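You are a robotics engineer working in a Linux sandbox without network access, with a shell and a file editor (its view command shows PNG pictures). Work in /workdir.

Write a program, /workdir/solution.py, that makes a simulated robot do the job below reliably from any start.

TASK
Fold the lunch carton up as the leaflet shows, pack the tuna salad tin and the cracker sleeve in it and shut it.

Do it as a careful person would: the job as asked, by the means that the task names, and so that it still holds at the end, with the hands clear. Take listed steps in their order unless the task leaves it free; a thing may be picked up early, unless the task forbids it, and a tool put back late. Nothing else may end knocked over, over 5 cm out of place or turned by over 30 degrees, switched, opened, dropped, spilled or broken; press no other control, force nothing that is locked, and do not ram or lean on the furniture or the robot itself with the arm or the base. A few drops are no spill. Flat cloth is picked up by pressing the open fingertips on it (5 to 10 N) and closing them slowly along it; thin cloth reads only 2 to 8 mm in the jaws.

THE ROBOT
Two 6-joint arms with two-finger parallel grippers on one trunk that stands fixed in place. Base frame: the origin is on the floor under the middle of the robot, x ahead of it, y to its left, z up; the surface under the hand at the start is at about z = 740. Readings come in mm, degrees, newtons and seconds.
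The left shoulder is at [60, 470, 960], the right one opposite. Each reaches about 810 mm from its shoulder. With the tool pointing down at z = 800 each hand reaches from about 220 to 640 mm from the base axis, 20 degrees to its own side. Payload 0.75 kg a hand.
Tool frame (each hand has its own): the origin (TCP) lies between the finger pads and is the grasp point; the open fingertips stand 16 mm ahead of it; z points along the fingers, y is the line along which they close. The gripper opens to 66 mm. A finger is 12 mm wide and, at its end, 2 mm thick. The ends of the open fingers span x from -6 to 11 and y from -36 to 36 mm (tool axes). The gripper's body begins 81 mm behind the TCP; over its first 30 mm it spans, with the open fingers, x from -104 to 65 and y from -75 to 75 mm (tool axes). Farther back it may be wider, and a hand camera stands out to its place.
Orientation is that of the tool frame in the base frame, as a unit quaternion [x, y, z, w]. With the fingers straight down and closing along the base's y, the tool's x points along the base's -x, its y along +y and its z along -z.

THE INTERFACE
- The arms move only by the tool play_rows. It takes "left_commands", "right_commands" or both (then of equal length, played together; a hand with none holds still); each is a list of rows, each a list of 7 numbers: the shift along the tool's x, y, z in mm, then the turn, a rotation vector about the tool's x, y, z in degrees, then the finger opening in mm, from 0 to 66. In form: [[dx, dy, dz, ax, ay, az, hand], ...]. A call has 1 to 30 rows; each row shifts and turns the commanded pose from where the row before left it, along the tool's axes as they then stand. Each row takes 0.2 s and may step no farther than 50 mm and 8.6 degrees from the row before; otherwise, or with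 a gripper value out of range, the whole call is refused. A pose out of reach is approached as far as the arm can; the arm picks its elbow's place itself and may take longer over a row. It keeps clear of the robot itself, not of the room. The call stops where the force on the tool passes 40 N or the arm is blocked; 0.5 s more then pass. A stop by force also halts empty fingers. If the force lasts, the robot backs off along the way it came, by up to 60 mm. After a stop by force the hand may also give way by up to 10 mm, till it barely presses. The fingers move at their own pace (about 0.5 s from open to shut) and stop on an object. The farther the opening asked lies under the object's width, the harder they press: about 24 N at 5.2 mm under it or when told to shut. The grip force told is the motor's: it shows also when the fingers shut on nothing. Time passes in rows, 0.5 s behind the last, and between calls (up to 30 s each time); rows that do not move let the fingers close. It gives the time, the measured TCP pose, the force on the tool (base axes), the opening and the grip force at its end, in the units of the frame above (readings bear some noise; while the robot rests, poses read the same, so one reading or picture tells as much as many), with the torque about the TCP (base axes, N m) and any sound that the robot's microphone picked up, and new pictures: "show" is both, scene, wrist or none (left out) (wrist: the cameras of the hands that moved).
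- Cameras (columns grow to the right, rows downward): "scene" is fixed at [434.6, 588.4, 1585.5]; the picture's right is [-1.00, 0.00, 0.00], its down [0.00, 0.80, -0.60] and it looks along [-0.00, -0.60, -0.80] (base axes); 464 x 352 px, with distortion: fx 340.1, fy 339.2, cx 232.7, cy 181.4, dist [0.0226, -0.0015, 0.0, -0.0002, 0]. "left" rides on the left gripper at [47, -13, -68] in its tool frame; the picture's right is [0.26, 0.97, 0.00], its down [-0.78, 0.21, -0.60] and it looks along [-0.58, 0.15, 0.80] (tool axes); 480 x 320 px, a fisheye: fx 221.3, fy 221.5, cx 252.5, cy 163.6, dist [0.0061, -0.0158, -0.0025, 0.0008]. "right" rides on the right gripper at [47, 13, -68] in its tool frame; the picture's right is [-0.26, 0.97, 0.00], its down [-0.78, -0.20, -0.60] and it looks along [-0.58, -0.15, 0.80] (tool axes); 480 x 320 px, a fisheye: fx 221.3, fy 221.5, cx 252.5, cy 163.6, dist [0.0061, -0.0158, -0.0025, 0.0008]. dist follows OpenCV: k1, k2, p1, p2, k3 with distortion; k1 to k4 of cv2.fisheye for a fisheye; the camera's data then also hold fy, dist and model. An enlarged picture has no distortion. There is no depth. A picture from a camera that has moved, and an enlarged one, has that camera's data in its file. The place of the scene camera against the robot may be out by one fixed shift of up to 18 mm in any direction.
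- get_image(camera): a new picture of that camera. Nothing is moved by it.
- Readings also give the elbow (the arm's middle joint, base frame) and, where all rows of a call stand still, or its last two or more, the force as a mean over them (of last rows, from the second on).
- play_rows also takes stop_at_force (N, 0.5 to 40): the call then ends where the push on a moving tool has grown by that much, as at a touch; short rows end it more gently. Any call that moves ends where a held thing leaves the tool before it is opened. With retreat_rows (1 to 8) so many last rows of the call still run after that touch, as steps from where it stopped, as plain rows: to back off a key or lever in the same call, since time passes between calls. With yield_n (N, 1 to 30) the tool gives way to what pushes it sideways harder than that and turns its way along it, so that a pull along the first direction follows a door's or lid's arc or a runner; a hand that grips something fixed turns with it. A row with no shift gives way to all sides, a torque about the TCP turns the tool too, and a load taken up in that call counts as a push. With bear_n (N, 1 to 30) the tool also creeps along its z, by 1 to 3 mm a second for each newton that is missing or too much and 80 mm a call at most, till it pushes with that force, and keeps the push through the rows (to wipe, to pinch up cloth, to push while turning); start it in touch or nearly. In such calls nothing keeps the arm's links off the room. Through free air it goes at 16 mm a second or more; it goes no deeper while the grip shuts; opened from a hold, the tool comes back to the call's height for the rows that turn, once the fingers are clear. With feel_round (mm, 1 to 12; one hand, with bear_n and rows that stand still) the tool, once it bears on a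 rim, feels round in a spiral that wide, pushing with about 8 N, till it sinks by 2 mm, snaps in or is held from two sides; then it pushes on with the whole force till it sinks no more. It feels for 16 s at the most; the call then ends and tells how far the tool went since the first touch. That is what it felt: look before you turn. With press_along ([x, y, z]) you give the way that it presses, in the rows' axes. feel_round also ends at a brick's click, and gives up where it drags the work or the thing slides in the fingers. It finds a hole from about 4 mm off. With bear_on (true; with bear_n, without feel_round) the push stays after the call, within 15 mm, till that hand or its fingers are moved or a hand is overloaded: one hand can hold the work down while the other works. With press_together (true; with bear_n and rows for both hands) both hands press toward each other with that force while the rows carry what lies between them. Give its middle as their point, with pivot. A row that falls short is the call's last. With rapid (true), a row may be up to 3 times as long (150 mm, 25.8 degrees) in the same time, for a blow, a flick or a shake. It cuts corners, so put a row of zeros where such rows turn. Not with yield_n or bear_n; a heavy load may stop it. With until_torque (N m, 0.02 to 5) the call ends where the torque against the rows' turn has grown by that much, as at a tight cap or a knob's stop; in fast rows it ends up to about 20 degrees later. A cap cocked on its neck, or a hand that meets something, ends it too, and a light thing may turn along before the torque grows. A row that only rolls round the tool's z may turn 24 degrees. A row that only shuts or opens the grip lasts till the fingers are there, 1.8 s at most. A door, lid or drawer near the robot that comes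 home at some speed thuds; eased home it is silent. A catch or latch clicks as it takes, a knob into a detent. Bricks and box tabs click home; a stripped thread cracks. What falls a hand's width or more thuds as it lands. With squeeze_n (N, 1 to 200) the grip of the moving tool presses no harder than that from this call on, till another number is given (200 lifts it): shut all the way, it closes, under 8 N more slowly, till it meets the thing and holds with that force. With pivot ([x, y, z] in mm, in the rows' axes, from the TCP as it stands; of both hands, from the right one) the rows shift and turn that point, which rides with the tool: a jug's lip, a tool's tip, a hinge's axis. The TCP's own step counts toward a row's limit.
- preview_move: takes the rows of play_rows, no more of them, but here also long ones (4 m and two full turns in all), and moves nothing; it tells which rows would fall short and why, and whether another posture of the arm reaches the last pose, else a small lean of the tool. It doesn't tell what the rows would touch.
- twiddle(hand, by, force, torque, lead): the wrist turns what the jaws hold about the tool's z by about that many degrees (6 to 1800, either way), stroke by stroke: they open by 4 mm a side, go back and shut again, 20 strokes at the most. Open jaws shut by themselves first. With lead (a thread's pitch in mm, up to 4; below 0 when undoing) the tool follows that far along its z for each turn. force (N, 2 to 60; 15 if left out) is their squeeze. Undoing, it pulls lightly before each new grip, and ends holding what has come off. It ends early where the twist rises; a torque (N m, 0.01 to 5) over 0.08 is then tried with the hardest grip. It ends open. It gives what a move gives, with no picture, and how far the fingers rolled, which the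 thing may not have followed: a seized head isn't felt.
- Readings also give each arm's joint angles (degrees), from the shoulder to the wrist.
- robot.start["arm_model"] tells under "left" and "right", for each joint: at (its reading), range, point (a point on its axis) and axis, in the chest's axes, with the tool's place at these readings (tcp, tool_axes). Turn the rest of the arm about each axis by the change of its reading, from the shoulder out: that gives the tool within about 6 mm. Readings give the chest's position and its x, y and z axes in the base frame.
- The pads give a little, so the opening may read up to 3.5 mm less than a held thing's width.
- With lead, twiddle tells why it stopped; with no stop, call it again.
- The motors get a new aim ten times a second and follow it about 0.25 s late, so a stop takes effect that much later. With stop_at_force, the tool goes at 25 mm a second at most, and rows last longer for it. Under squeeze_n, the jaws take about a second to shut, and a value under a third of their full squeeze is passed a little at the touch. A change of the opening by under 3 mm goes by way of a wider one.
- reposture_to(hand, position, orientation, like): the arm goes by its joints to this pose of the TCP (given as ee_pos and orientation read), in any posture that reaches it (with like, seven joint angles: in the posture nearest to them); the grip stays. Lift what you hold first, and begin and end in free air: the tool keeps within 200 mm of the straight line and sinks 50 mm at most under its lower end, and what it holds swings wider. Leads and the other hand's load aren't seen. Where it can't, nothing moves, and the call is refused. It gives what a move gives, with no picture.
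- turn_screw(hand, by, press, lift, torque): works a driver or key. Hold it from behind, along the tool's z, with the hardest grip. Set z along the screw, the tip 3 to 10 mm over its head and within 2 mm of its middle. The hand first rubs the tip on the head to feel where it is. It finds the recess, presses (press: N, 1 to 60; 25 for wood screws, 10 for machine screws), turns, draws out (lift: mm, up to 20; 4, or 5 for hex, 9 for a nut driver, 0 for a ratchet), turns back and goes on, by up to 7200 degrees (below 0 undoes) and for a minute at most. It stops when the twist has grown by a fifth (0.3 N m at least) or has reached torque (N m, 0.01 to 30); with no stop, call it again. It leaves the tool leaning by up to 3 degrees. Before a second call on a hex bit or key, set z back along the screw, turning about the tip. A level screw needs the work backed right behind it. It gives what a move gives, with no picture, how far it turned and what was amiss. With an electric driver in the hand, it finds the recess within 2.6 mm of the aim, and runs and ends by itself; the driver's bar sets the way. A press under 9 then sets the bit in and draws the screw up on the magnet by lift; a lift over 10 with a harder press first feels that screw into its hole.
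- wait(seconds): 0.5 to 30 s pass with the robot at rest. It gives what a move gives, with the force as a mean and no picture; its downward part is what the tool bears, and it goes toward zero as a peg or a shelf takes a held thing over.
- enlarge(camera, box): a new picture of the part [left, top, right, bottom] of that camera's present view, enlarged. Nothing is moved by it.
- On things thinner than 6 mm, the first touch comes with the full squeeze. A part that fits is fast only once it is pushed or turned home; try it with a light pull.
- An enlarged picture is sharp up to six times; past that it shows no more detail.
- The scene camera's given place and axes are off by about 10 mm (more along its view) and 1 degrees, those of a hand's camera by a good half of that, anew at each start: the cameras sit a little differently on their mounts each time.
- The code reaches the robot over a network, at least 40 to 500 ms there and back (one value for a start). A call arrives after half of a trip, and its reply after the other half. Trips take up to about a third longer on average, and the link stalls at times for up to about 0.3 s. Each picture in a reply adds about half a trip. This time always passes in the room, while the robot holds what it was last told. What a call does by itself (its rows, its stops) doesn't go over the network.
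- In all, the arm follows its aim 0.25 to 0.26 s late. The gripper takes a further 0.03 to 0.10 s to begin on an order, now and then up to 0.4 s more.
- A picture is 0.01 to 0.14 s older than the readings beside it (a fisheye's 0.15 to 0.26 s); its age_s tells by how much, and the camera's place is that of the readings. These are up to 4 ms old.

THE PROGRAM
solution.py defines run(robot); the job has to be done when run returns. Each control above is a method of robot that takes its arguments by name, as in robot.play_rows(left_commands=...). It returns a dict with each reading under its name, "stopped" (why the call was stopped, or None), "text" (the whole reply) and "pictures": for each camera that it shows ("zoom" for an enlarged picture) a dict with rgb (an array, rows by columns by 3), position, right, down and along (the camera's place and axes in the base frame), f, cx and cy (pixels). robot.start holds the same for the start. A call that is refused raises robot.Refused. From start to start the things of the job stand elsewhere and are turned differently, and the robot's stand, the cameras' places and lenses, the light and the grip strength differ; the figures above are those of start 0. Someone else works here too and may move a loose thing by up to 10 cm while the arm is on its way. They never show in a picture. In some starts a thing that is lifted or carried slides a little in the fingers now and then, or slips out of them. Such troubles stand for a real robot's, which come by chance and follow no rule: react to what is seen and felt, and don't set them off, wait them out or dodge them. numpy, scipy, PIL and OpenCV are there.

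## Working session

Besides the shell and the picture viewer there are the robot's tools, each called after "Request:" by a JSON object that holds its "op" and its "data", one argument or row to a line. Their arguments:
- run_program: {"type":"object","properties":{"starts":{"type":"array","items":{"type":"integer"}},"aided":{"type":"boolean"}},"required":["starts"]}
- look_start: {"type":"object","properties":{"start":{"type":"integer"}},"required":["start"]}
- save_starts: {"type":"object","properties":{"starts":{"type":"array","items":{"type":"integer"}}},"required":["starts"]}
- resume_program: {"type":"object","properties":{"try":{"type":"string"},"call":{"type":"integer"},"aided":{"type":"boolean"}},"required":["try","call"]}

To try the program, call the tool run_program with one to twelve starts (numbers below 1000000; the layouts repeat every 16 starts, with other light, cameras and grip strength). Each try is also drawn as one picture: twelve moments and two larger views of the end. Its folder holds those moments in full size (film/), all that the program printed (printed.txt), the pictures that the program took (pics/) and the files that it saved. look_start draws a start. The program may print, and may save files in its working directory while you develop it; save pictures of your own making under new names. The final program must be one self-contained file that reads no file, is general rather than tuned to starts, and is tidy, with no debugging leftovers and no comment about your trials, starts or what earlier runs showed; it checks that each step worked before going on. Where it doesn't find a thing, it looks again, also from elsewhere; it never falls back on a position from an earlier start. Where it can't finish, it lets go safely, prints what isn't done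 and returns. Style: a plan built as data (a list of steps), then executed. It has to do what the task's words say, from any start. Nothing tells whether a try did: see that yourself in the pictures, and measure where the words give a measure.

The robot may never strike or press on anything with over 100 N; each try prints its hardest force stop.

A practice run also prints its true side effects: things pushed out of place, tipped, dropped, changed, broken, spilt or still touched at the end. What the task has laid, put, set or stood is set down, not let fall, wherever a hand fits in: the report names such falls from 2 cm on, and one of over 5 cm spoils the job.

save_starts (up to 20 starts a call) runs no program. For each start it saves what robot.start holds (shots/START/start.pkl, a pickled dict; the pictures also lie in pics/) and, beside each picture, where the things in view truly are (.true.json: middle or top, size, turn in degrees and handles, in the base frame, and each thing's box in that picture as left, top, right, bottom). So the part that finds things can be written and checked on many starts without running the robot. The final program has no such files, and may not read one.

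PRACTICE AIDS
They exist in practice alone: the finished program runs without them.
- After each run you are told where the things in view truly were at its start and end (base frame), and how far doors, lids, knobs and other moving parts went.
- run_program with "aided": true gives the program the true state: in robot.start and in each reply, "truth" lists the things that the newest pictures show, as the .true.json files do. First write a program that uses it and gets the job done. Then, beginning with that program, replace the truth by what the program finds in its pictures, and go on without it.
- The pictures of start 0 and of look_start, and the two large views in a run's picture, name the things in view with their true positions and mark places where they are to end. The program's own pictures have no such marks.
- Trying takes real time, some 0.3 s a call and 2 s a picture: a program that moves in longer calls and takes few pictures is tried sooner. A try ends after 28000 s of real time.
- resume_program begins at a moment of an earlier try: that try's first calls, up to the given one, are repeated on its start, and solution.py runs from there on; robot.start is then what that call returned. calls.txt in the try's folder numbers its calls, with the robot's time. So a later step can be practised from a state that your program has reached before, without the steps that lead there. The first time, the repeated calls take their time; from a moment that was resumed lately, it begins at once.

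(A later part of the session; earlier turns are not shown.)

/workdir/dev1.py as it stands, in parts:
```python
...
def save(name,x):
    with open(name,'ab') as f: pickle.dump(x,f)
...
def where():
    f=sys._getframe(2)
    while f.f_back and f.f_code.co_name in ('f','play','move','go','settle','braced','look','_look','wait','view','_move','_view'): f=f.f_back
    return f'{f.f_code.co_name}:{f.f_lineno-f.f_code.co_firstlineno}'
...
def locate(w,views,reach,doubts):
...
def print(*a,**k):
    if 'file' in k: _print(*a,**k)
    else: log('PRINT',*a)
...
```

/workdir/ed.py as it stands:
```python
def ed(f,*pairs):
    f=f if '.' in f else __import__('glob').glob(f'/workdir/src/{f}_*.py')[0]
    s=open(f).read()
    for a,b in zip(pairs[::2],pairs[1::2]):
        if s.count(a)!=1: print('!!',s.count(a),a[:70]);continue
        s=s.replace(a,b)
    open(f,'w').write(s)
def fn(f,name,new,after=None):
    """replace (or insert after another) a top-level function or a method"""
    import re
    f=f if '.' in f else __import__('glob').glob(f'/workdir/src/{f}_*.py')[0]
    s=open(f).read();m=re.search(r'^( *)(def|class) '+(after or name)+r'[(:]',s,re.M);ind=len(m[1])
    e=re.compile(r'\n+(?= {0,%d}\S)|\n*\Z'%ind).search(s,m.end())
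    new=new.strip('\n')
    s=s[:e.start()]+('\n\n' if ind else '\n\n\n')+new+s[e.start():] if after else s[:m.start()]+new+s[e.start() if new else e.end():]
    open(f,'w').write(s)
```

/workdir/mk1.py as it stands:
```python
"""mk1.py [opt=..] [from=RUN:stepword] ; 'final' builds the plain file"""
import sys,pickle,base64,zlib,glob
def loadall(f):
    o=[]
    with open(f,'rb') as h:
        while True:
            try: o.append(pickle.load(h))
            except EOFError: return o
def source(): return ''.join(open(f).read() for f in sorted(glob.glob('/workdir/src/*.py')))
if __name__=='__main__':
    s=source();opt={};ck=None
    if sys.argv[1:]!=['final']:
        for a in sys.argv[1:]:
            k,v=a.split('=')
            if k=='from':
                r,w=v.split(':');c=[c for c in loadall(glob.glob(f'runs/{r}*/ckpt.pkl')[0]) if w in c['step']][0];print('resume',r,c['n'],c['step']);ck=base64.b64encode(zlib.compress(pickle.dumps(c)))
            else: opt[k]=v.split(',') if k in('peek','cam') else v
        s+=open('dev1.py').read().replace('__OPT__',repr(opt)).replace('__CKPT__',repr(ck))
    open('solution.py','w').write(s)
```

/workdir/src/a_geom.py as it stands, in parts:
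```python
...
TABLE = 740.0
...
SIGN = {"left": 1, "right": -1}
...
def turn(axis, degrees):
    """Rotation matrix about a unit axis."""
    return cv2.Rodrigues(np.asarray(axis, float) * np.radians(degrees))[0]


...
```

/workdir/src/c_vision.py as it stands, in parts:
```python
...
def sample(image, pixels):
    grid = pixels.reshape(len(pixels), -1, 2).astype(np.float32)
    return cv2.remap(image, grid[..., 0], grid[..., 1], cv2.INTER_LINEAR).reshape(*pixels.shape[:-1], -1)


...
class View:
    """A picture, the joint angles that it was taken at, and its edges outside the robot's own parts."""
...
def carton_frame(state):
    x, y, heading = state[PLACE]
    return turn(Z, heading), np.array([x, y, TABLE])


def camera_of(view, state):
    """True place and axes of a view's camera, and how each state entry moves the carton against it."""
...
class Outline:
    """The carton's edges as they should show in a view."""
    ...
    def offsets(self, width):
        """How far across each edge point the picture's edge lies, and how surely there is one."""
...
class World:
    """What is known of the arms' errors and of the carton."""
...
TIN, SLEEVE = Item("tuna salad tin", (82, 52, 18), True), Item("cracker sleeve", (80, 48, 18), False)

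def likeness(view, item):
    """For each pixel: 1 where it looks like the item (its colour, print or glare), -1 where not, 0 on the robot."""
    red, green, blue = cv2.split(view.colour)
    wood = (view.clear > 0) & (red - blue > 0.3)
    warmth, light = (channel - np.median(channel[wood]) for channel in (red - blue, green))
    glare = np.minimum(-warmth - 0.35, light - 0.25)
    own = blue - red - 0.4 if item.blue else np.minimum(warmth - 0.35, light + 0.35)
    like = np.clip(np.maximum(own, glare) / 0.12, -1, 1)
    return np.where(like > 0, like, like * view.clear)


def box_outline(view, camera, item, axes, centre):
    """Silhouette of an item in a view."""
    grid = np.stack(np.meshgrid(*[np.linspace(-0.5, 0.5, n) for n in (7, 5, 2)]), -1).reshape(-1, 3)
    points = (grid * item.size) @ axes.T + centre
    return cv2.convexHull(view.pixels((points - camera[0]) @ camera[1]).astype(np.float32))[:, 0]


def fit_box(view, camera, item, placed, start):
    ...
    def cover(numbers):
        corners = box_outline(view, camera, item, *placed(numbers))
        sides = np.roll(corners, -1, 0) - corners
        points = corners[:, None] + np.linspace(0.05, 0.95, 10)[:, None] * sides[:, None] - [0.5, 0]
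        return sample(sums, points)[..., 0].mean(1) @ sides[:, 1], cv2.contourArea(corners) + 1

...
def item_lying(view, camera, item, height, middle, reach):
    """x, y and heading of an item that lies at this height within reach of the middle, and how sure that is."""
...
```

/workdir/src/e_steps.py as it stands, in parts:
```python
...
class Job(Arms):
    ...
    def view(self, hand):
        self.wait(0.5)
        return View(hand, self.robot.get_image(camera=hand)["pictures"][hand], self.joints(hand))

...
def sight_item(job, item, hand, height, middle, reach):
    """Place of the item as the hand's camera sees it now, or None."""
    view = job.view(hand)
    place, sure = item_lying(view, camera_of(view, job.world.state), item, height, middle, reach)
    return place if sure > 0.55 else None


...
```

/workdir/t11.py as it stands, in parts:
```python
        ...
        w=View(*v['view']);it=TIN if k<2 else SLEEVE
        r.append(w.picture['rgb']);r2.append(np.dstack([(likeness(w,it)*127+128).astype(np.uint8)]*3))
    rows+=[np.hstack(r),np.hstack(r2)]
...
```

View /workdir/v/m.png

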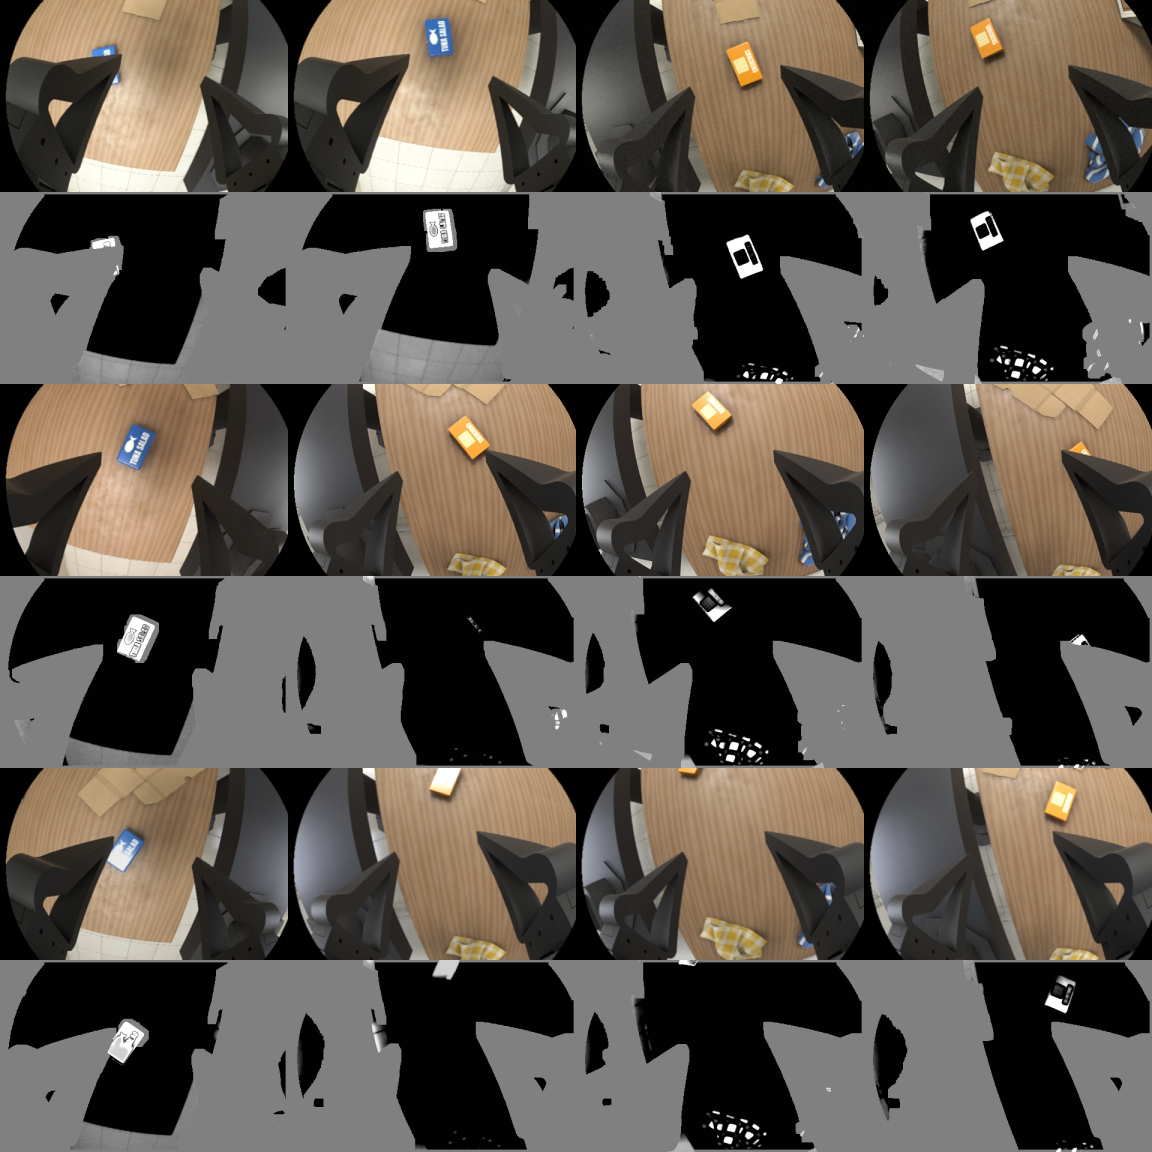

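```bash
cd /workdir; cat > t12.py <<'E'
import sys,mk1,numpy as np,cv2
exec(mk1.source())
from PIL import Image
ims=[]
for s in (0,4,9):
    V=[v for v in mk1.loadall(f'runs/072_start{s}/views.pkl')]
    A=np.full((300,300,3),255,np.uint8);B=A.copy()
    for v in V[12:30]:
        if v['view'][0]!='right': continue
        w=View(*v['view']);t=v['T'].get('cracker sleeve')
        st=V[-1]['state'];cam=camera_of(w,st)
        r,g,b=cv2.split(w.colour);wood=(w.clear>0)&(r-b>.3)
        f=np.dstack([g-b,r-g,g]);f-=np.median(f[wood],0)
        m=np.zeros(r.shape,np.uint8)
        cv2.fillConvexPoly(m,box_outline(w,cam,SLEEVE._replace(size=(70,38,14)),turn(Z,t['yaw']),t['centre']).astype(np.int32),1)
        ax,o=carton_frame(st)
        cv2.fillConvexPoly(m,box_outline(w,cam,SLEEVE._replace(size=(200,140,1)),ax,o+ax[:,0]*50).astype(np.int32),2)
        for k,c,n in((0,(150,150,150),40),(2,(0,160,0),20),(1,(255,0,0),2)):
            p=f[(m==k)&(w.clear>0)][::n]
            for I,(i,j) in((A,(0,1)),(B,(0,2))):
                I[np.clip(150-p[:,j]*150,0,299).astype(int),np.clip(100+p[:,i]*150,0,299).astype(int)]=c
    for I in(A,B): I[150]=0;I[:,100]=0;I[75,::4]=0;I[::4,175]=0
    ims.append(np.vstack([A,B]))
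Image.fromarray(np.hstack(ims)).save('v/m.png')
E
python3 t12.py
```

```text
(no output)
```

View /workdir/v/m.png

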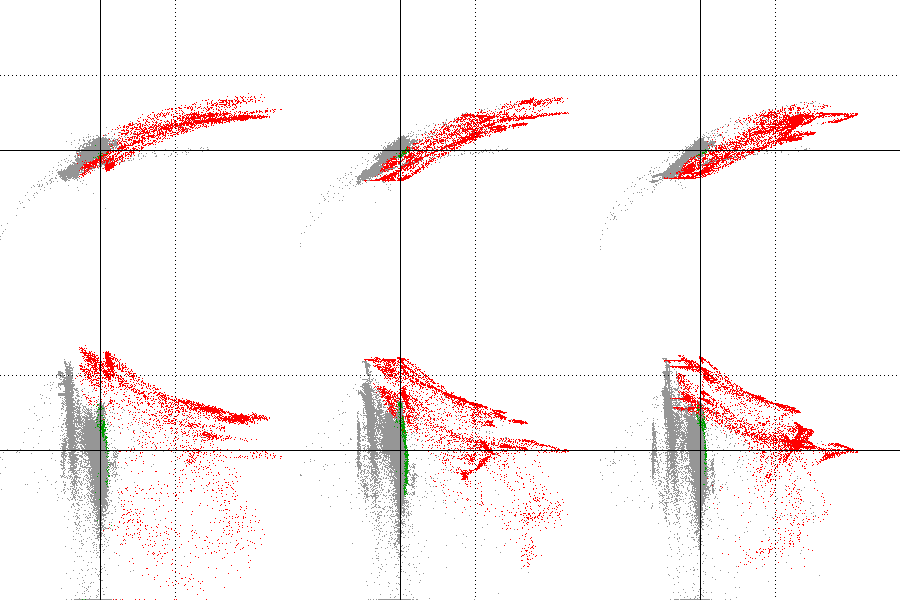

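```bash
cd /workdir; python3 - <<'E'
from ed import *
fn('c','likeness','''
def likeness(view, item):
    """For each pixel: 1 on the item's colour, -1 on wood or card, about 0 on pale print, glare and the robot."""
    red, green, blue = cv2.split(view.colour)
    wood = (view.clear > 0) & (red - blue > 0.3)
    yellow, ruddy, light = (channel - np.median(channel[wood]) for channel in (green - blue, red - green, green))
    own = np.clip((blue - red - 0.3 if item.blue else np.minimum(yellow - 0.17, light + 0.9)) / 0.08, -1, 1)
    pale = np.clip(np.minimum(light - 0.2, -2 * ruddy - 0.05) / 0.08, -1, 0.2)
    like = np.maximum(own, pale)
    return np.where(like > 0, like, like * view.clear)
''')
ed('e','sure > 0.55','sure > 0.4')
E
cat > t13.py <<'E'
import sys,mk1,numpy as np,cv2,glob
exec(mk1.source())
np.set_printoptions(precision=1,suppress=True,linewidth=200)
for d in sorted(glob.glob('runs/072*')):
    V=[v for v in mk1.loadall(f'{d}/views.pkl')];st=V[-1]['state']
    for it in(TIN,SLEEVE):
        o=[]
        for v in V[:34]:
            w=View(*v['view']);t=v['T'].get(it.name);h=w.camera
            p,sure=item_lying(w,camera_of(w,st),it,TABLE,(400,290*SIGN[h]),230)
            e=p-[*t['centre'][:2],t['yaw']];e[2]=(e[2]+90)%180-90
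            if sure>.25: o.append('%s%s%.2f:%d,%d,%d'%('*'*('sight' in v['where']),h[0],sure,*np.rint(e)))
        print(d[-6:],it.name[:4],*o)
E
python3 t13.py
```

```text
start0 tuna l0.28:3,4,4 r4.12:-35,-562,48 *l0.68:-4,-3,-1 *l0.69:-3,-3,-1 *l0.32:-4,0,-2
start0 crac r0.27:-1,-2,5 r8.44:71,-27,-21 r4.44:52,88,43 r0.37:-23,3,-66 r16.59:19,9,40 *r0.75:-5,-2,-1 *r0.69:-5,-1,1 *r0.54:-5,-1,-1 *r0.77:-5,-2,0
start4 tuna l0.31:-3,-5,10 l0.37:3,12,-3 *l0.67:-1,-1,3 *l0.67:-1,0,1 *l0.62:0,3,0 *l0.60:-2,1,6 *l0.68:-1,1,3
start4 crac r0.29:1,3,1 r0.56:2,1,0 r8.84:19,-36,-87 r0.74:2,3,0 r14.94:-27,0,81 *r0.72:1,0,1 *r0.55:1,1,-1 *r0.75:1,1,0
start9 tuna l0.40:-9,5,1 l0.49:-7,5,7 l0.48:3,10,-1 r0.26:89,-300,-55 *l0.43:-2,0,-3 *l0.44:-2,-2,0 *l0.66:-1,3,3 *l0.50:-6,1,0 *l0.44:-3,-2,-3
start9 crac r0.27:-5,25,-85 r1.37:-61,146,84 r0.67:2,3,1 r0.74:2,2,0 r0.37:0,7,-11 r14.37:2,-44,-31 *r0.66:4,2,-1 *r0.69:2,3,0
```

```bash
cd /workdir; python3 - <<'E'
from ed import *
ed('c','''        return sample(sums, points)[..., 0]''','''        points[..., 0] = np.minimum(points[..., 0], sums.shape[1] - 1)
        return sample(sums, points)[..., 0]''')
E
python3 t13.py | cut -c1-200; python3 mk1.py override=1
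```

```text
start0 tuna l0.28:3,4,4 *l0.68:-4,-3,-1 *l0.69:-3,-3,-1 *l0.32:-4,0,-2
start0 crac r0.27:-1,-2,5 r0.37:-23,3,-66 r0.43:-5,1,4 *r0.75:-5,-2,-1 *r0.69:-5,-1,1 *r0.54:-5,-1,-1 *r0.77:-5,-2,0
start4 tuna l0.31:-3,-5,10 l0.37:3,12,-3 *l0.67:-1,-1,3 *l0.67:-1,0,1 *l0.62:0,3,0 *l0.60:-2,1,6 *l0.68:-1,1,3
start4 crac r0.29:1,3,1 r0.56:2,1,0 r0.59:2,2,1 r0.74:2,3,0 r0.40:-17,5,-76 *r0.72:1,0,1 *r0.55:1,1,-1 *r0.75:1,1,0
start9 tuna l0.40:-9,5,1 l0.49:-7,5,7 l0.48:3,10,-1 r0.26:89,-300,-55 *l0.43:-2,0,-3 *l0.44:-2,-2,0 *l0.66:-1,3,3 *l0.50:-6,1,0 *l0.44:-3,-2,-3
start9 crac r0.27:-5,25,-85 r0.33:-53,136,84 r0.67:2,3,1 r0.74:2,2,0 r0.37:0,7,-11 r0.69:3,3,0 *r0.66:4,2,-1 *r0.69:2,3,0
```

Request:
{"op": "run_program", "data": {
  "starts": [0,4],
  "aided": true
}}

```text
start 0: the program ran to its end; ended at 780 s after 441 calls; force stops 1, the hardest at 40 N; side effects: none; picture: runs/073_start0/film.png
truly, at the start (base frame, mm): lunch carton middle [382.0, -1.0, 741.0], turned -92.0 degrees; tuna salad tin middle [433.0, 342.0, 749.0], turned -69.0 degrees; lunch carton inside top [386.0, -1.0, 743.0], turned -92.0 degrees; cracker sleeve middle [360.0, -313.0, 749.0], turned -81.0 degrees; lunch carton left front ear middle [306.0, 102.0, 741.0], turned to -0.0 degrees (shut 90.0, open 0.0); lunch carton left outer wall middle [386.0, 114.0, 741.0], turned to -0.0 degrees (shut 90.0, open 0.0); lunch carton left wall top middle [387.0, 148.0, 741.0], turned to -0.0 degrees (shut 90.0, open 0.0); lunch carton left inner wall middle [388.0, 182.0, 741.0], turned to -0.0 degrees (shut 90.0, open 0.0); lunch carton right wall top middle [377.0, -151.0, 741.0], turned to -0.0 degrees (shut 90.0, open 0.0); lunch carton right front ear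 middle [300.0, -100.0, 741.0], turned to -0.0 degrees (shut 90.0, open 0.0); lunch carton right inner wall middle [376.0, -185.0, 741.0], turned to -0.0 degrees (shut 90.0, open 0.0); lunch carton right outer wall middle [378.0, -116.0, 741.0], turned to -0.0 degrees (shut 90.0, open 0.0); lunch carton front wall middle [302.0, 1.0, 741.0], turned to 0.0 degrees (shut 90.0, open 0.0); lunch carton left back ear middle [464.0, 97.0, 741.0], turned to 0.0 degrees (shut 90.0, open 0.0); lunch carton right back ear middle [458.0, -105.0, 741.0], turned to 0.0 degrees (shut 90.0, open 0.0); lunch carton back wall middle [463.0, -4.0, 741.0], turned to -0.0 degrees (shut 90.0, open 0.0)
truly, at the end (base frame, mm): lunch carton middle [408.0, 12.0, 741.0], turned -81.0 degrees; tuna salad tin middle [433.0, 342.0, 749.0], turned -69.0 degrees; lunch carton inside top [412.0, 13.0, 743.0], turned -81.0 degrees; cracker sleeve middle [360.0, -313.0, 749.0], turned -81.0 degrees; lunch carton left lid wing middle [448.0, 115.0, 851.0], turned to -1.1 degrees (shut 90.0, open 0.0); lunch carton right lid wing middle [478.0, -73.0, 851.0], turned to 0.7 degrees (shut 90.0, open 0.0); lunch carton tuck flap middle [466.0, 21.0, 927.0], turned to -0.1 degrees (shut 90.0, open 0.0); lunch carton left inner wall middle [393.0, 104.0, 808.0], turned to 51.1 degrees (shut 90.0, open 0.0); lunch carton left wall top middle [388.0, 133.0, 793.0], turned to 56.2 degrees (shut 90.0, open 0.0); lunch carton lid middle [463.0, 21.0, 852.0], turned to 1.3 degrees (shut 90.0, open 0.0); lunch carton right front ear middle [393.0, -70.0, 772.0], turned to 94.6 degrees (shut 90.0, open 0.0); lunch carton left outer wall middle [391.0, 114.0, 766.0], turned to 50.1 degrees (shut 90.0, open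 0.0); lunch carton left back ear middle [424.0, 98.0, 773.0], turned to 82.8 degrees (shut 90.0, open 0.0); lunch carton right back ear middle [453.0, -69.0, 773.0], turned to 69.8 degrees (shut 90.0, open 0.0); lunch carton left front ear middle [367.0, 86.0, 772.0], turned to 89.9 degrees (shut 90.0, open 0.0); lunch carton right inner wall middle [438.0, -169.0, 743.0], turned to 0.7 degrees (shut 90.0, open 0.0)
truly, parts that move: lunch carton left front ear turns from 90 (shut) to 0 (open) degrees: -0 at the start, -27.9 to 172 on the way, 89.9 at the end; lunch carton left outer wall turns from 90 (shut) to 0 (open) degrees: -0 at the start, -0 to 90.6 on the way, 50.1 at the end; lunch carton left wall top turns from 90 (shut) to 0 (open) degrees: -0 at the start, -0 to 98.3 on the way, 56.2 at the end; lunch carton left inner wall turns from 90 (shut) to 0 (open) degrees: -0 at the start, -0 to 96.4 on the way, 51.1 at the end; lunch carton right wall top turns from 90 (shut) to 0 (open) degrees: -0 at the start, -0 to 2.8 on the way, 0.8 at the end; lunch carton right front ear turns from 90 (shut) to 0 (open) degrees: -0 at the start, -27.9 to 172 on the way, 94.6 at the end; lunch carton right inner wall turns from 90 (shut) to 0 (open) degrees: -0 at the start, -0 to 1 on the way, 0.7 at the end; lunch carton right outer wall turns from 90 (shut) to 0 (open) degrees: -0 at the start, -0.2 to 7.1 on the way, 0.6 at the end

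start 4: the program ran to its end; ended at 923 s after 501 calls; force stops 1, the hardest at 40 N; side effects: none; picture: runs/073_start4/film.png
truly, at the start (base frame, mm): lunch carton middle [354.0, -33.0, 741.0], turned -53.0 degrees; tuna salad tin middle [357.0, 306.0, 749.0], turned -102.0 degrees; lunch carton inside top [357.0, -31.0, 743.0], turned -53.0 degrees; cracker sleeve middle [389.0, -297.0, 749.0], turned -64.0 degrees; lunch carton left lid wing middle [424.0, 138.0, 741.0], turned to 0.0 degrees (shut 90.0, open 0.0); lunch carton left back ear middle [356.0, 95.0, 741.0], turned to 0.0 degrees (shut 90.0, open 0.0); lunch carton left wall top middle [264.0, 86.0, 741.0], turned to -0.0 degrees (shut 90.0, open 0.0); lunch carton left inner wall middle [244.0, 114.0, 741.0], turned to -0.0 degrees (shut 90.0, open 0.0); lunch carton left outer wall middle [285.0, 59.0, 741.0], turned to -0.0 degrees (shut 90.0, open 0.0); lunch carton right front ear middle [352.0, -162.0, 741.0], turned to -0.0 degrees (shut 90.0, open 0.0); lunch carton lid middle [482.0, 63.0, 741.0], turned to -0.0 degrees (shut 90.0, open 0.0); lunch carton back wall middle [419.0, 15.0, 741.0], turned to -0.0 degrees (shut 90.0, open 0.0); lunch carton tuck flap middle [542.0, 108.0, 741.0], turned to -0.0 degrees (shut 90.0, open 0.0); lunch carton right wall top middle [444.0, -153.0, 741.0], turned to -0.0 degrees (shut 90.0, open 0.0); lunch carton right outer wall middle [423.0, -125.0, 741.0], turned to -0.0 degrees (shut 90.0, open 0.0); lunch carton right inner wall middle [465.0, -180.0, 741.0], turned to -0.0 degrees (shut 90.0, open 0.0)
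truly, at the end (base frame, mm): lunch carton middle [407.0, -4.0, 741.0], turned -82.0 degrees; tuna salad tin middle [357.0, 306.0, 749.0], turned -102.0 degrees; lunch carton inside top [411.0, -4.0, 743.0], turned -82.0 degrees; cracker sleeve middle [389.0, -297.0, 749.0], turned -64.0 degrees; lunch carton left lid wing middle [443.0, 96.0, 852.0], turned to -1.4 degrees (shut 90.0, open 0.0); lunch carton right lid wing middle [467.0, -92.0, 852.0], turned to 0.1 degrees (shut 90.0, open 0.0); lunch carton tuck flap middle [453.0, 2.0, 927.0], turned to 0.2 degrees (shut 90.0, open 0.0); lunch carton left inner wall middle [395.0, 87.0, 807.0], turned to 51.0 degrees (shut 90.0, open 0.0); lunch carton left wall top middle [391.0, 116.0, 794.0], turned to 58.1 degrees (shut 90.0, open 0.0); lunch carton right front ear middle [390.0, -90.0, 772.0], turned to 81.5 degrees (shut 90.0, open 0.0); lunch carton lid middle [455.0, 2.0, 852.0], turned to 0.9 degrees (shut 90.0, open 0.0); lunch carton left outer wall middle [394.0, 98.0, 766.0], turned to 51.3 degrees (shut 90.0, open 0.0); lunch carton right back ear middle [451.0, -92.0, 771.0], turned to 53.5 degrees (shut 90.0, open 0.0); lunch carton left back ear middle [424.0, 80.0, 771.0], turned to 86.3 degrees (shut 90.0, open 0.0); lunch carton left front ear middle [368.0, 71.0, 772.0], turned to 89.9 degrees (shut 90.0, open 0.0); lunch carton right inner wall middle [432.0, -186.0, 743.0], turned to 0.7 degrees (shut 90.0, open 0.0)
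truly, parts that move: lunch carton left lid wing turns from 90 (shut) to 0 (open) degrees: 0 at the start, -1.8 to 0.1 on the way, -1.4 at the end; lunch carton left back ear turns from 90 (shut) to 0 (open) degrees: 0 at the start, -49.4 to 134.8 on the way, 86.3 at the end; lunch carton left wall top turns from 90 (shut) to 0 (open) degrees: -0 at the start, -0 to 98.6 on the way, 58.1 at the end; lunch carton left inner wall turns from 90 (shut) to 0 (open) degrees: -0 at the start, -0.1 to 92.4 on the way, 51 at the end; lunch carton left outer wall turns from 90 (shut) to 0 (open) degrees: -0 at the start, -0 to 90.5 on the way, 51.3 at the end; lunch carton right front ear turns from 90 (shut) to 0 (open) degrees: -0 at the start, -27.6 to 172 on the way, 81.5 at the end; lunch carton lid turns from 90 (shut) to 0 (open) degrees: -0 at the start, -3.3 to 12.5 on the way, 0.9 at the end; lunch carton back wall turns from 90 (shut) to 0 (open) degrees: -0 at the start, -0 to 153.6 on the way, 90.3 at the end
```

```bash
cd /workdir; cut -c1-200 runs/073_start0/log.txt; echo;  cut -c1-200 runs/073_start4/log.txt
```

```text
STEP find the blank 2 1.7
  LOOK 4 [372.3   6.6  -2.3] err [-9.7  7.9 -0.2] ag 0.53 tilt 0 WIDE
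STEP square the blank 78 135.0
  ITEM 81 tuna None [433. 342. -69. 749.   0.]
  ITEM 84 tuna [429.9 338.9 -70. ] [433. 342. -69. 749.   0.]
  ITEM 87 crac [ 355.1 -315.1  -81.5] [ 360. -313.  -81.  749.    0.]
  LOOK 92 [377.   -2.2  -2.1] err [0. 0. 0.] ag 0.86 tilt 0 
STEP raise the front wall 92 171.2
  LOOK 98 [376.8  -1.6  -2.1] err [-0.2  0.7 -0.1] ag 0.69 tilt 0 
  LOOK 111 [380.7  -2.4  -2.2] err [ 0.9  0.2 -0.5] ag 0.72 tilt 0 F=30(32) 
  LOOK 123 [379.7  -5.   -2.1] err [ 0.6  0.7 -0.3] ag 0.78 tilt 0 F=86 lfe=64(-13) rfe=-5(-13) 
STEP raise the back wall 123 240.3
  LOOK 135 [371.4  11.5  19.7] err [ 0.6 -0.6 -0.4] ag 0.72 tilt 1 F=85(88) 
  LOOK 161 [365.4  10.7  21. ] err [ 0.4 -0.2  0. ] ag 0.64 tilt 0 F=86(nan) B=87(nan) lbe=-11 rbe=-13(-11) 
STEP fold the left front ear in 161 335.2
  LOOK 170 [384.9  10.7   2.4] err [ 0.1 -0.5 -0.6] ag 0.66 tilt 0 F=89 B=84 
  LOOK 180 [399.4  -2.8  -5.5] err [2.1 0.2 0.4] ag 0.58 tilt 0 F=86 B=82 lfe=99(2) 
PRINT Trying to fold the left front ear in: the left front ear crease stands at 2 degrees
  LOOK 188 [398.   -4.2  -5.5] err [ 1.1 -1.2  0.5] ag 0.69 tilt 0 F=85(nan) B=82(nan) lfe=3 rfe=-5(-13) 
  LOOK 200 [394.9   8.4  -1.8] err [ 1.7  0.  -0.8] ag 0.62 tilt 0 F=89 B=81 
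   TEXT 202 fold_front_ear:14 ['stopped in row 14 (left hand): the held thing left the tool; the comma']
  LOOK 213 [395.8   8.6  -2.2] err [ 0.9  0.5 -0.9] ag 0.61 tilt 0 F=91(88) B=81 lfe=102(100) 
STEP fold the left back ear in 213 408.8
  LOOK 222 [395.    8.3  -2. ] err [ 0.1  0.2 -0.7] ag 0.61 tilt 0 F=91(87) B=79 lbe=78(71) 
STEP fold the right front ear in 222 425.9
  LOOK 230 [393.9   9.3  -0.2] err [ 0.9 -0.7 -0.2] ag 0.70 tilt 0 F=91(nan) B=79(nan) 
  LOOK 242 [391.1  13.1   1. ] err [ 1.2 -0.3  0.4] ag 0.67 tilt 0 F=87 B=79 
  LOOK 252 [393.3  18.8   2.9] err [ 0.3 -0.1  0.1] ag 0.66 tilt 0 F=86 B=78 rfe=123(95) 
STEP fold the right back ear in 252 466.1
  LOOK 261 [392.9  19.    2.7] err [ 0.9  0.2 -0.2] ag 0.69 tilt 0 F=86 B=78 rbe=39(70) 
STEP raise the left side wall 261 482.8
  LOOK 269 [390.   14.2   1.6] err [ 0.1  0.1 -0.4] ag 0.67 tilt 0 F=85(nan) B=79(nan) T=4(0) 
  LOOK 278 [402.4  10.1   8.1] err [ 0.3 -0.6 -0.4] ag 0.65 tilt 0 F=86(89) B=78 
  LOOK 290 [405.6  13.3   8.3] err [ 0.3 -0.1 -0.3] ag 0.61 tilt 0 F=89 B=74 lo=44 lt=1(nan) 
STEP roll the left inner wall in 290 534.5
  LOOK 300 [405.5  13.    8.4] err [ 0.3  0.2 -0.5] ag 0.75 tilt 0 F=89 B=75 
  LOOK 311 [400.9  -3.    5.3] err [ -3.3 -16.   -3.9] ag 0.41 tilt 0 F=89(nan) B=81(84) lo=46(29) 
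  LOOK 331 [403.7  15.9   9.6] err [ 0.7 -1.1 -0.2] ag 0.74 tilt 0 F=89(nan) B=84(nan) lfe=94(90) lbe=74(82) lo=66(50) lt=42(55) li=36 
PRINT Trying to roll the left inner wall in: the left outer crease stands at 50 degrees
  LOOK 339 [403.8  16.1   9.5] err [ 0.7 -0.9 -0.2] ag 0.73 tilt 0 F=89(nan) B=85(nan) lo=52 lt=52(55) li=38 
  LOOK 351 [405.2  12.1   8.9] err [ 0.   0.  -0.2] ag 0.66 tilt 0 F=89(87) B=82 
  LOOK 361 [405.   10.2   8.3] err [ 0.7 -0.1 -0.3] ag 0.74 tilt 0 F=88 B=83 
  LOOK 372 [401.1  14.2   7.5] err [-3.9  5.2 -1.6] ag 0.60 tilt 0 F=87(nan) B=85 rbe=82(70) 
   TEXT 376 roll_side:38 ['stopped in row 7 (left hand): the force on the tool passed its limit a']
PRINT Trying to roll the left inner wall in: stopped in row 7 (left hand): the force on the tool passed its limit at 40 N (the readings are from after the stop); the commanded pose is now the measured
  LOOK 386 [408.3  -8.6   5.8] err [ 1.3 -0.7  0.2] ag 0.72 tilt 0 F=88(nan) B=87(nan) lfe=92(100) lo=52(50) lt=41(55) li=36(24) 
  LOOK 398 [404.6   9.4   8.1] err [-0.2  0.3 -0.2] ag 0.66 tilt 0 F=89 B=86 
  LOOK 408 [405.6  10.4   8.3] err [ 0.9  0.3 -0.5] ag 0.79 tilt 0 F=91(88) B=84 
  LOOK 417 [398.4  10.4   4.8] err [-6.5  0.4 -4.2] ag 0.51 tilt 0 F=87(nan) B=83(86) rw=-5(1) 
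  LOOK 437 [403.8  10.2   9.6] err [ 0.8 -0.8  0.6] ag 0.68 tilt 0 F=90(nan) B=86(nan) lfe=99(90) lo=80(50) lt=73(56) li=45(51) 
PRINT Trying to roll the left inner wall in: the left outer crease stands at 50 degrees
FAILED roll the left inner wall in

STEP find the blank 2 1.8
  LOOK 4 [376.4 -33.1  36.3] err [22.5  0.2 -0.7] ag 0.42 tilt 0 WIDE
STEP square the blank 78 144.0
  ITEM 81 tuna [355.  306.1  77.7] [357. 306.  78. 749.   0.]
  ITEM 84 crac [ 390.4 -296.   -63.9] [ 389. -297.  -64.  749.    0.]
  LOOK 89 [355.  -31.1  37.2] err [0. 0. 0.] ag 0.89 tilt 0 
  LOOK 103 [379.1  -3.4   7.5] err [0.4 0.1 0. ] ag 0.89 tilt 0 
  LOOK 117 [377.9  -0.4   4.1] err [ 0.2 -0.6  0. ] ag 0.88 tilt 0 
  LOOK 131 [378.5   0.5   2.8] err [0.2 0.2 0.1] ag 0.88 tilt 0 
PRINT Trying to square the blank: the blank won't slide
  ITEM 138 tuna [356.2 305.   81.8] [356.8 308.2  78.  749.    0. ]
  ITEM 141 crac [ 390.5 -296.   -64. ] [ 391.  -294.7  -64.   749.     0. ]
  LOOK 146 [378.5   0.4   2.8] err [0.2 0.1 0.1] ag 0.88 tilt 0 
STEP raise the front wall 146 263.6
  LOOK 155 [377.6   0.8   2.7] err [-1.  -0.2 -0.1] ag 0.76 tilt 0 
  LOOK 168 [379.2  -0.2   2.9] err [ 0.4 -1.1  0.1] ag 0.64 tilt 0 F=33(36) 
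  LOOK 180 [378.7  -2.1   2.8] err [ 0.6 -0.4  0.1] ag 0.79 tilt 0 F=86 lfe=-6(-13) rfe=-8(-13) 
STEP raise the back wall 180 339.6
  LOOK 189 [370.8   4.7  19.4] err [-0.1  0.1 -0.4] ag 0.71 tilt 0 F=86 
  LOOK 215 [370.2   1.8  20.3] err [-0.6 -2.6  0.2] ag 0.66 tilt 0 F=74(nan) B=91(nan) lbe=74(-26) rbe=-20(-26) 
STEP fold the left front ear in 215 436.4
  LOOK 227 [388.5   7.6   2.5] err [ 0.6  0.2 -0.2] ag 0.49 tilt 0 F=76(88) B=89 lfe=-8(-13) 
  LOOK 237 [391.9   3.5  -1.1] err [0.  0.9 0.2] ag 0.62 tilt 0 F=90(87) B=88 lfe=14(95) 
STEP fold the left back ear in 237 472.5
  LOOK 246 [397.7  -5.5  -7.1] err [-0.5  0.5  0.4] ag 0.64 tilt 0 F=86 B=91 lbe=34(27) 
PRINT Trying to fold the left back ear in: the left back ear crease stands at 27 degrees
  LOOK 254 [395.5  -3.1  -3.8] err [ 0.6 -1.5 -0. ] ag 0.71 tilt 0 F=90(nan) B=92(nan) lbe=26 
  LOOK 265 [394.7   2.8  -1.6] err [ 3.7  0.4 -0.9] ag 0.54 tilt 0 F=94(89) B=92 
  LOOK 274 [395.2   4.2  -2.4] err [ 3.2  0.8 -1.7] ag 0.53 tilt 0 F=91(89) B=87 lbe=87(69) 
STEP fold the right front ear in 274 533.9
  LOOK 282 [392.7   3.   -0.1] err [ 0.8 -1.3  0.7] ag 0.74 tilt 0 F=88(nan) B=86(nan) 
  LOOK 294 [395.1   3.    0.4] err [ 0.2 -1.1  0.4] ag 0.68 tilt 0 F=87 B=85 
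   TEXT 296 fold_front_ear:14 ['stopped in row 14 (right hand): the held thing left the tool; the comm']
  LOOK 307 [397.1   7.2   2.8] err [ 0.2 -1.   0.5] ag 0.68 tilt 0 F=88 B=85 rfe=106(101) 
STEP fold the right back ear in 307 581.6
  LOOK 316 [399.9  10.4   6.1] err [ 0.2 -1.2  0.5] ag 0.69 tilt 0 F=85 B=86 rfe=101(81) rbe=33(54) 
STEP raise the left side wall 316 599.7
  LOOK 324 [389.9   2.7   2. ] err [ 0.9 -0.6 -0.2] ag 0.67 tilt 0 F=87(nan) B=87(nan) 
  LOOK 336 [402.8   8.    7.8] err [-0.3  0.3  0. ] ag 0.60 tilt 0 F=88 B=85 
  LOOK 348 [405.1   5.5   7.7] err [ 0.  -0.6  0. ] ag 0.44 tilt 0 F=87 B=83(76) L=5(-0) lo=39(nan) lt=4(nan) 
STEP roll the left inner wall in 348 658.0
  LOOK 358 [404.6   5.    7.9] err [-0.6  0.4 -0.1] ag 0.75 tilt 0 F=88 B=76 lo=40 rbe=47(54) 
  LOOK 369 [389.   -8.5   6.8] err [-15.7 -12.6  -1.4] ag 0.29 tilt 0 F=84(nan) B=78(83) lo=41(27) 
  LOOK 389 [403.9   5.8   8. ] err [-0.  -1.4  0.1] ag 0.70 tilt 0 F=87(nan) B=84(nan) lbe=70(82) lo=79(50) lt=74(55) li=98(43) 
PRINT Trying to roll the left inner wall in: the left outer crease stands at 50 degrees
  LOOK 397 [403.9   6.9   7.9] err [-0.1 -0.3 -0. ] ag 0.76 tilt 0 F=89(nan) B=85(nan) lo=56(50) lt=4(55) li=92(43) 
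  LOOK 408 [403.6   7.1   8.6] err [-0.   0.  -0.1] ag 0.59 tilt 0 F=90(87) B=83 
  LOOK 418 [403.2   5.    8.4] err [-0.3 -0.3 -0.3] ag 0.76 tilt 0 F=90(88) B=84 
  LOOK 429 [405.9   6.3   9.7] err [1.8 0.1 1. ] ag 0.32 tilt 0 F=90(nan) B=85 
   TEXT 433 roll_side:38 ['stopped in row 18 (left hand): the held thing left the tool; the comma']
   TEXT 436 roll_side:38 ['stopped in row 9 (left hand): the held thing left the tool; the comman']
  LOOK 455 [404.5   9.    8.5] err [-0.4 -0.2  0.1] ag 0.67 tilt 0 F=89(nan) B=85(nan) lo=80(49) lt=61(55) li=56(51) 
PRINT Trying to roll the left inner wall in: the left outer crease stands at 49 degrees
  LOOK 463 [404.5   9.    8.4] err [-0.3 -0.3 -0. ] ag 0.77 tilt 0 F=89(nan) B=85(nan) lo=50 lt=86(55) li=19(51) 
  LOOK 472 [403.4   5.    8.5] err [-0.3 -0.3 -0. ] ag 0.59 tilt 0 F=87 B=84 
  LOOK 482 [403.3   4.7   8.3] err [-0.4  0.5 -0.1] ag 0.78 tilt 0 F=89 B=85 
  LOOK 491 [405.1   7.2   9.4] err [0.9 3.6 1.3] ag 0.33 tilt 0 F=91(nan) B=85 rbe=59(54) 
   TEXT 495 roll_side:38 ['stopped in row 7 (left hand): the force on the tool passed its limit a']
PRINT Trying to roll the left inner wall in: stopped in row 7 (left hand): the force on the tool passed its limit at 40 N (the readings are from after the stop); the commanded pose is now the measured
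FAILED roll the left inner wall in
```

```bash
cd /workdir; cat > lk.py <<'E'
"""lk.py run:n[,n..] ... [raw] [est] [s=scale] -> v/m.png with model overlay (truth by default)"""
import sys,mk1,glob
exec(mk1.source())
def getlooks(r): return mk1.loadall(glob.glob(f'runs/{r}*/looks.pkl')[0])
def draw(v,st,sc,raw=False):
    im=cv2.resize(v.picture['rgb'],None,fx=sc,fy=sc,interpolation=cv2.INTER_CUBIC)
    if not raw:
        o=Outline(v,st);off,sure=o.offsets(1.2)
        for p,a,b in zip(o.pixel,off,sure): cv2.circle(im,tuple(np.rint((p+.5)*sc-.5).astype(int).tolist()),1 if sc>1.2 else 0,(0,255,0) if b>.5 and abs(a)<1.5 else (255,0,0),-1)
    return im
if __name__=='__main__':
    sc=float(([a[2:] for a in sys.argv if a[:2]=='s=']+[1.3])[0]);rows=[]
    for a in sys.argv[1:]:
        if ':' not in a: continue
        r,ns=a.split(':');L=getlooks(r.replace('_','_start'))
        for n in ns.split(','):
            l=[l for l in L if l['n']==int(n)][0];V=[View(*v) for v in l['views']];st=np.where(np.isnan(l['truth']),l['prior'],l['truth'])
            if 'est' in sys.argv: w=World();w.state=l['prior'];st=w.locate(V,l['reach'],l['doubts'])[0]
            rows.append(np.hstack([draw(v,st,sc,'raw' in sys.argv) for v in V]))
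    W=max(r.shape[1] for r in rows)
    cv2.imwrite('v/m.png',np.vstack([np.pad(r,((0,0),(0,W-r.shape[1]),(0,0))) for r in rows])[...,::-1])
E
python3 lk.py 073_0:123,180,252 073_4:237
```

```text
(no output)
```

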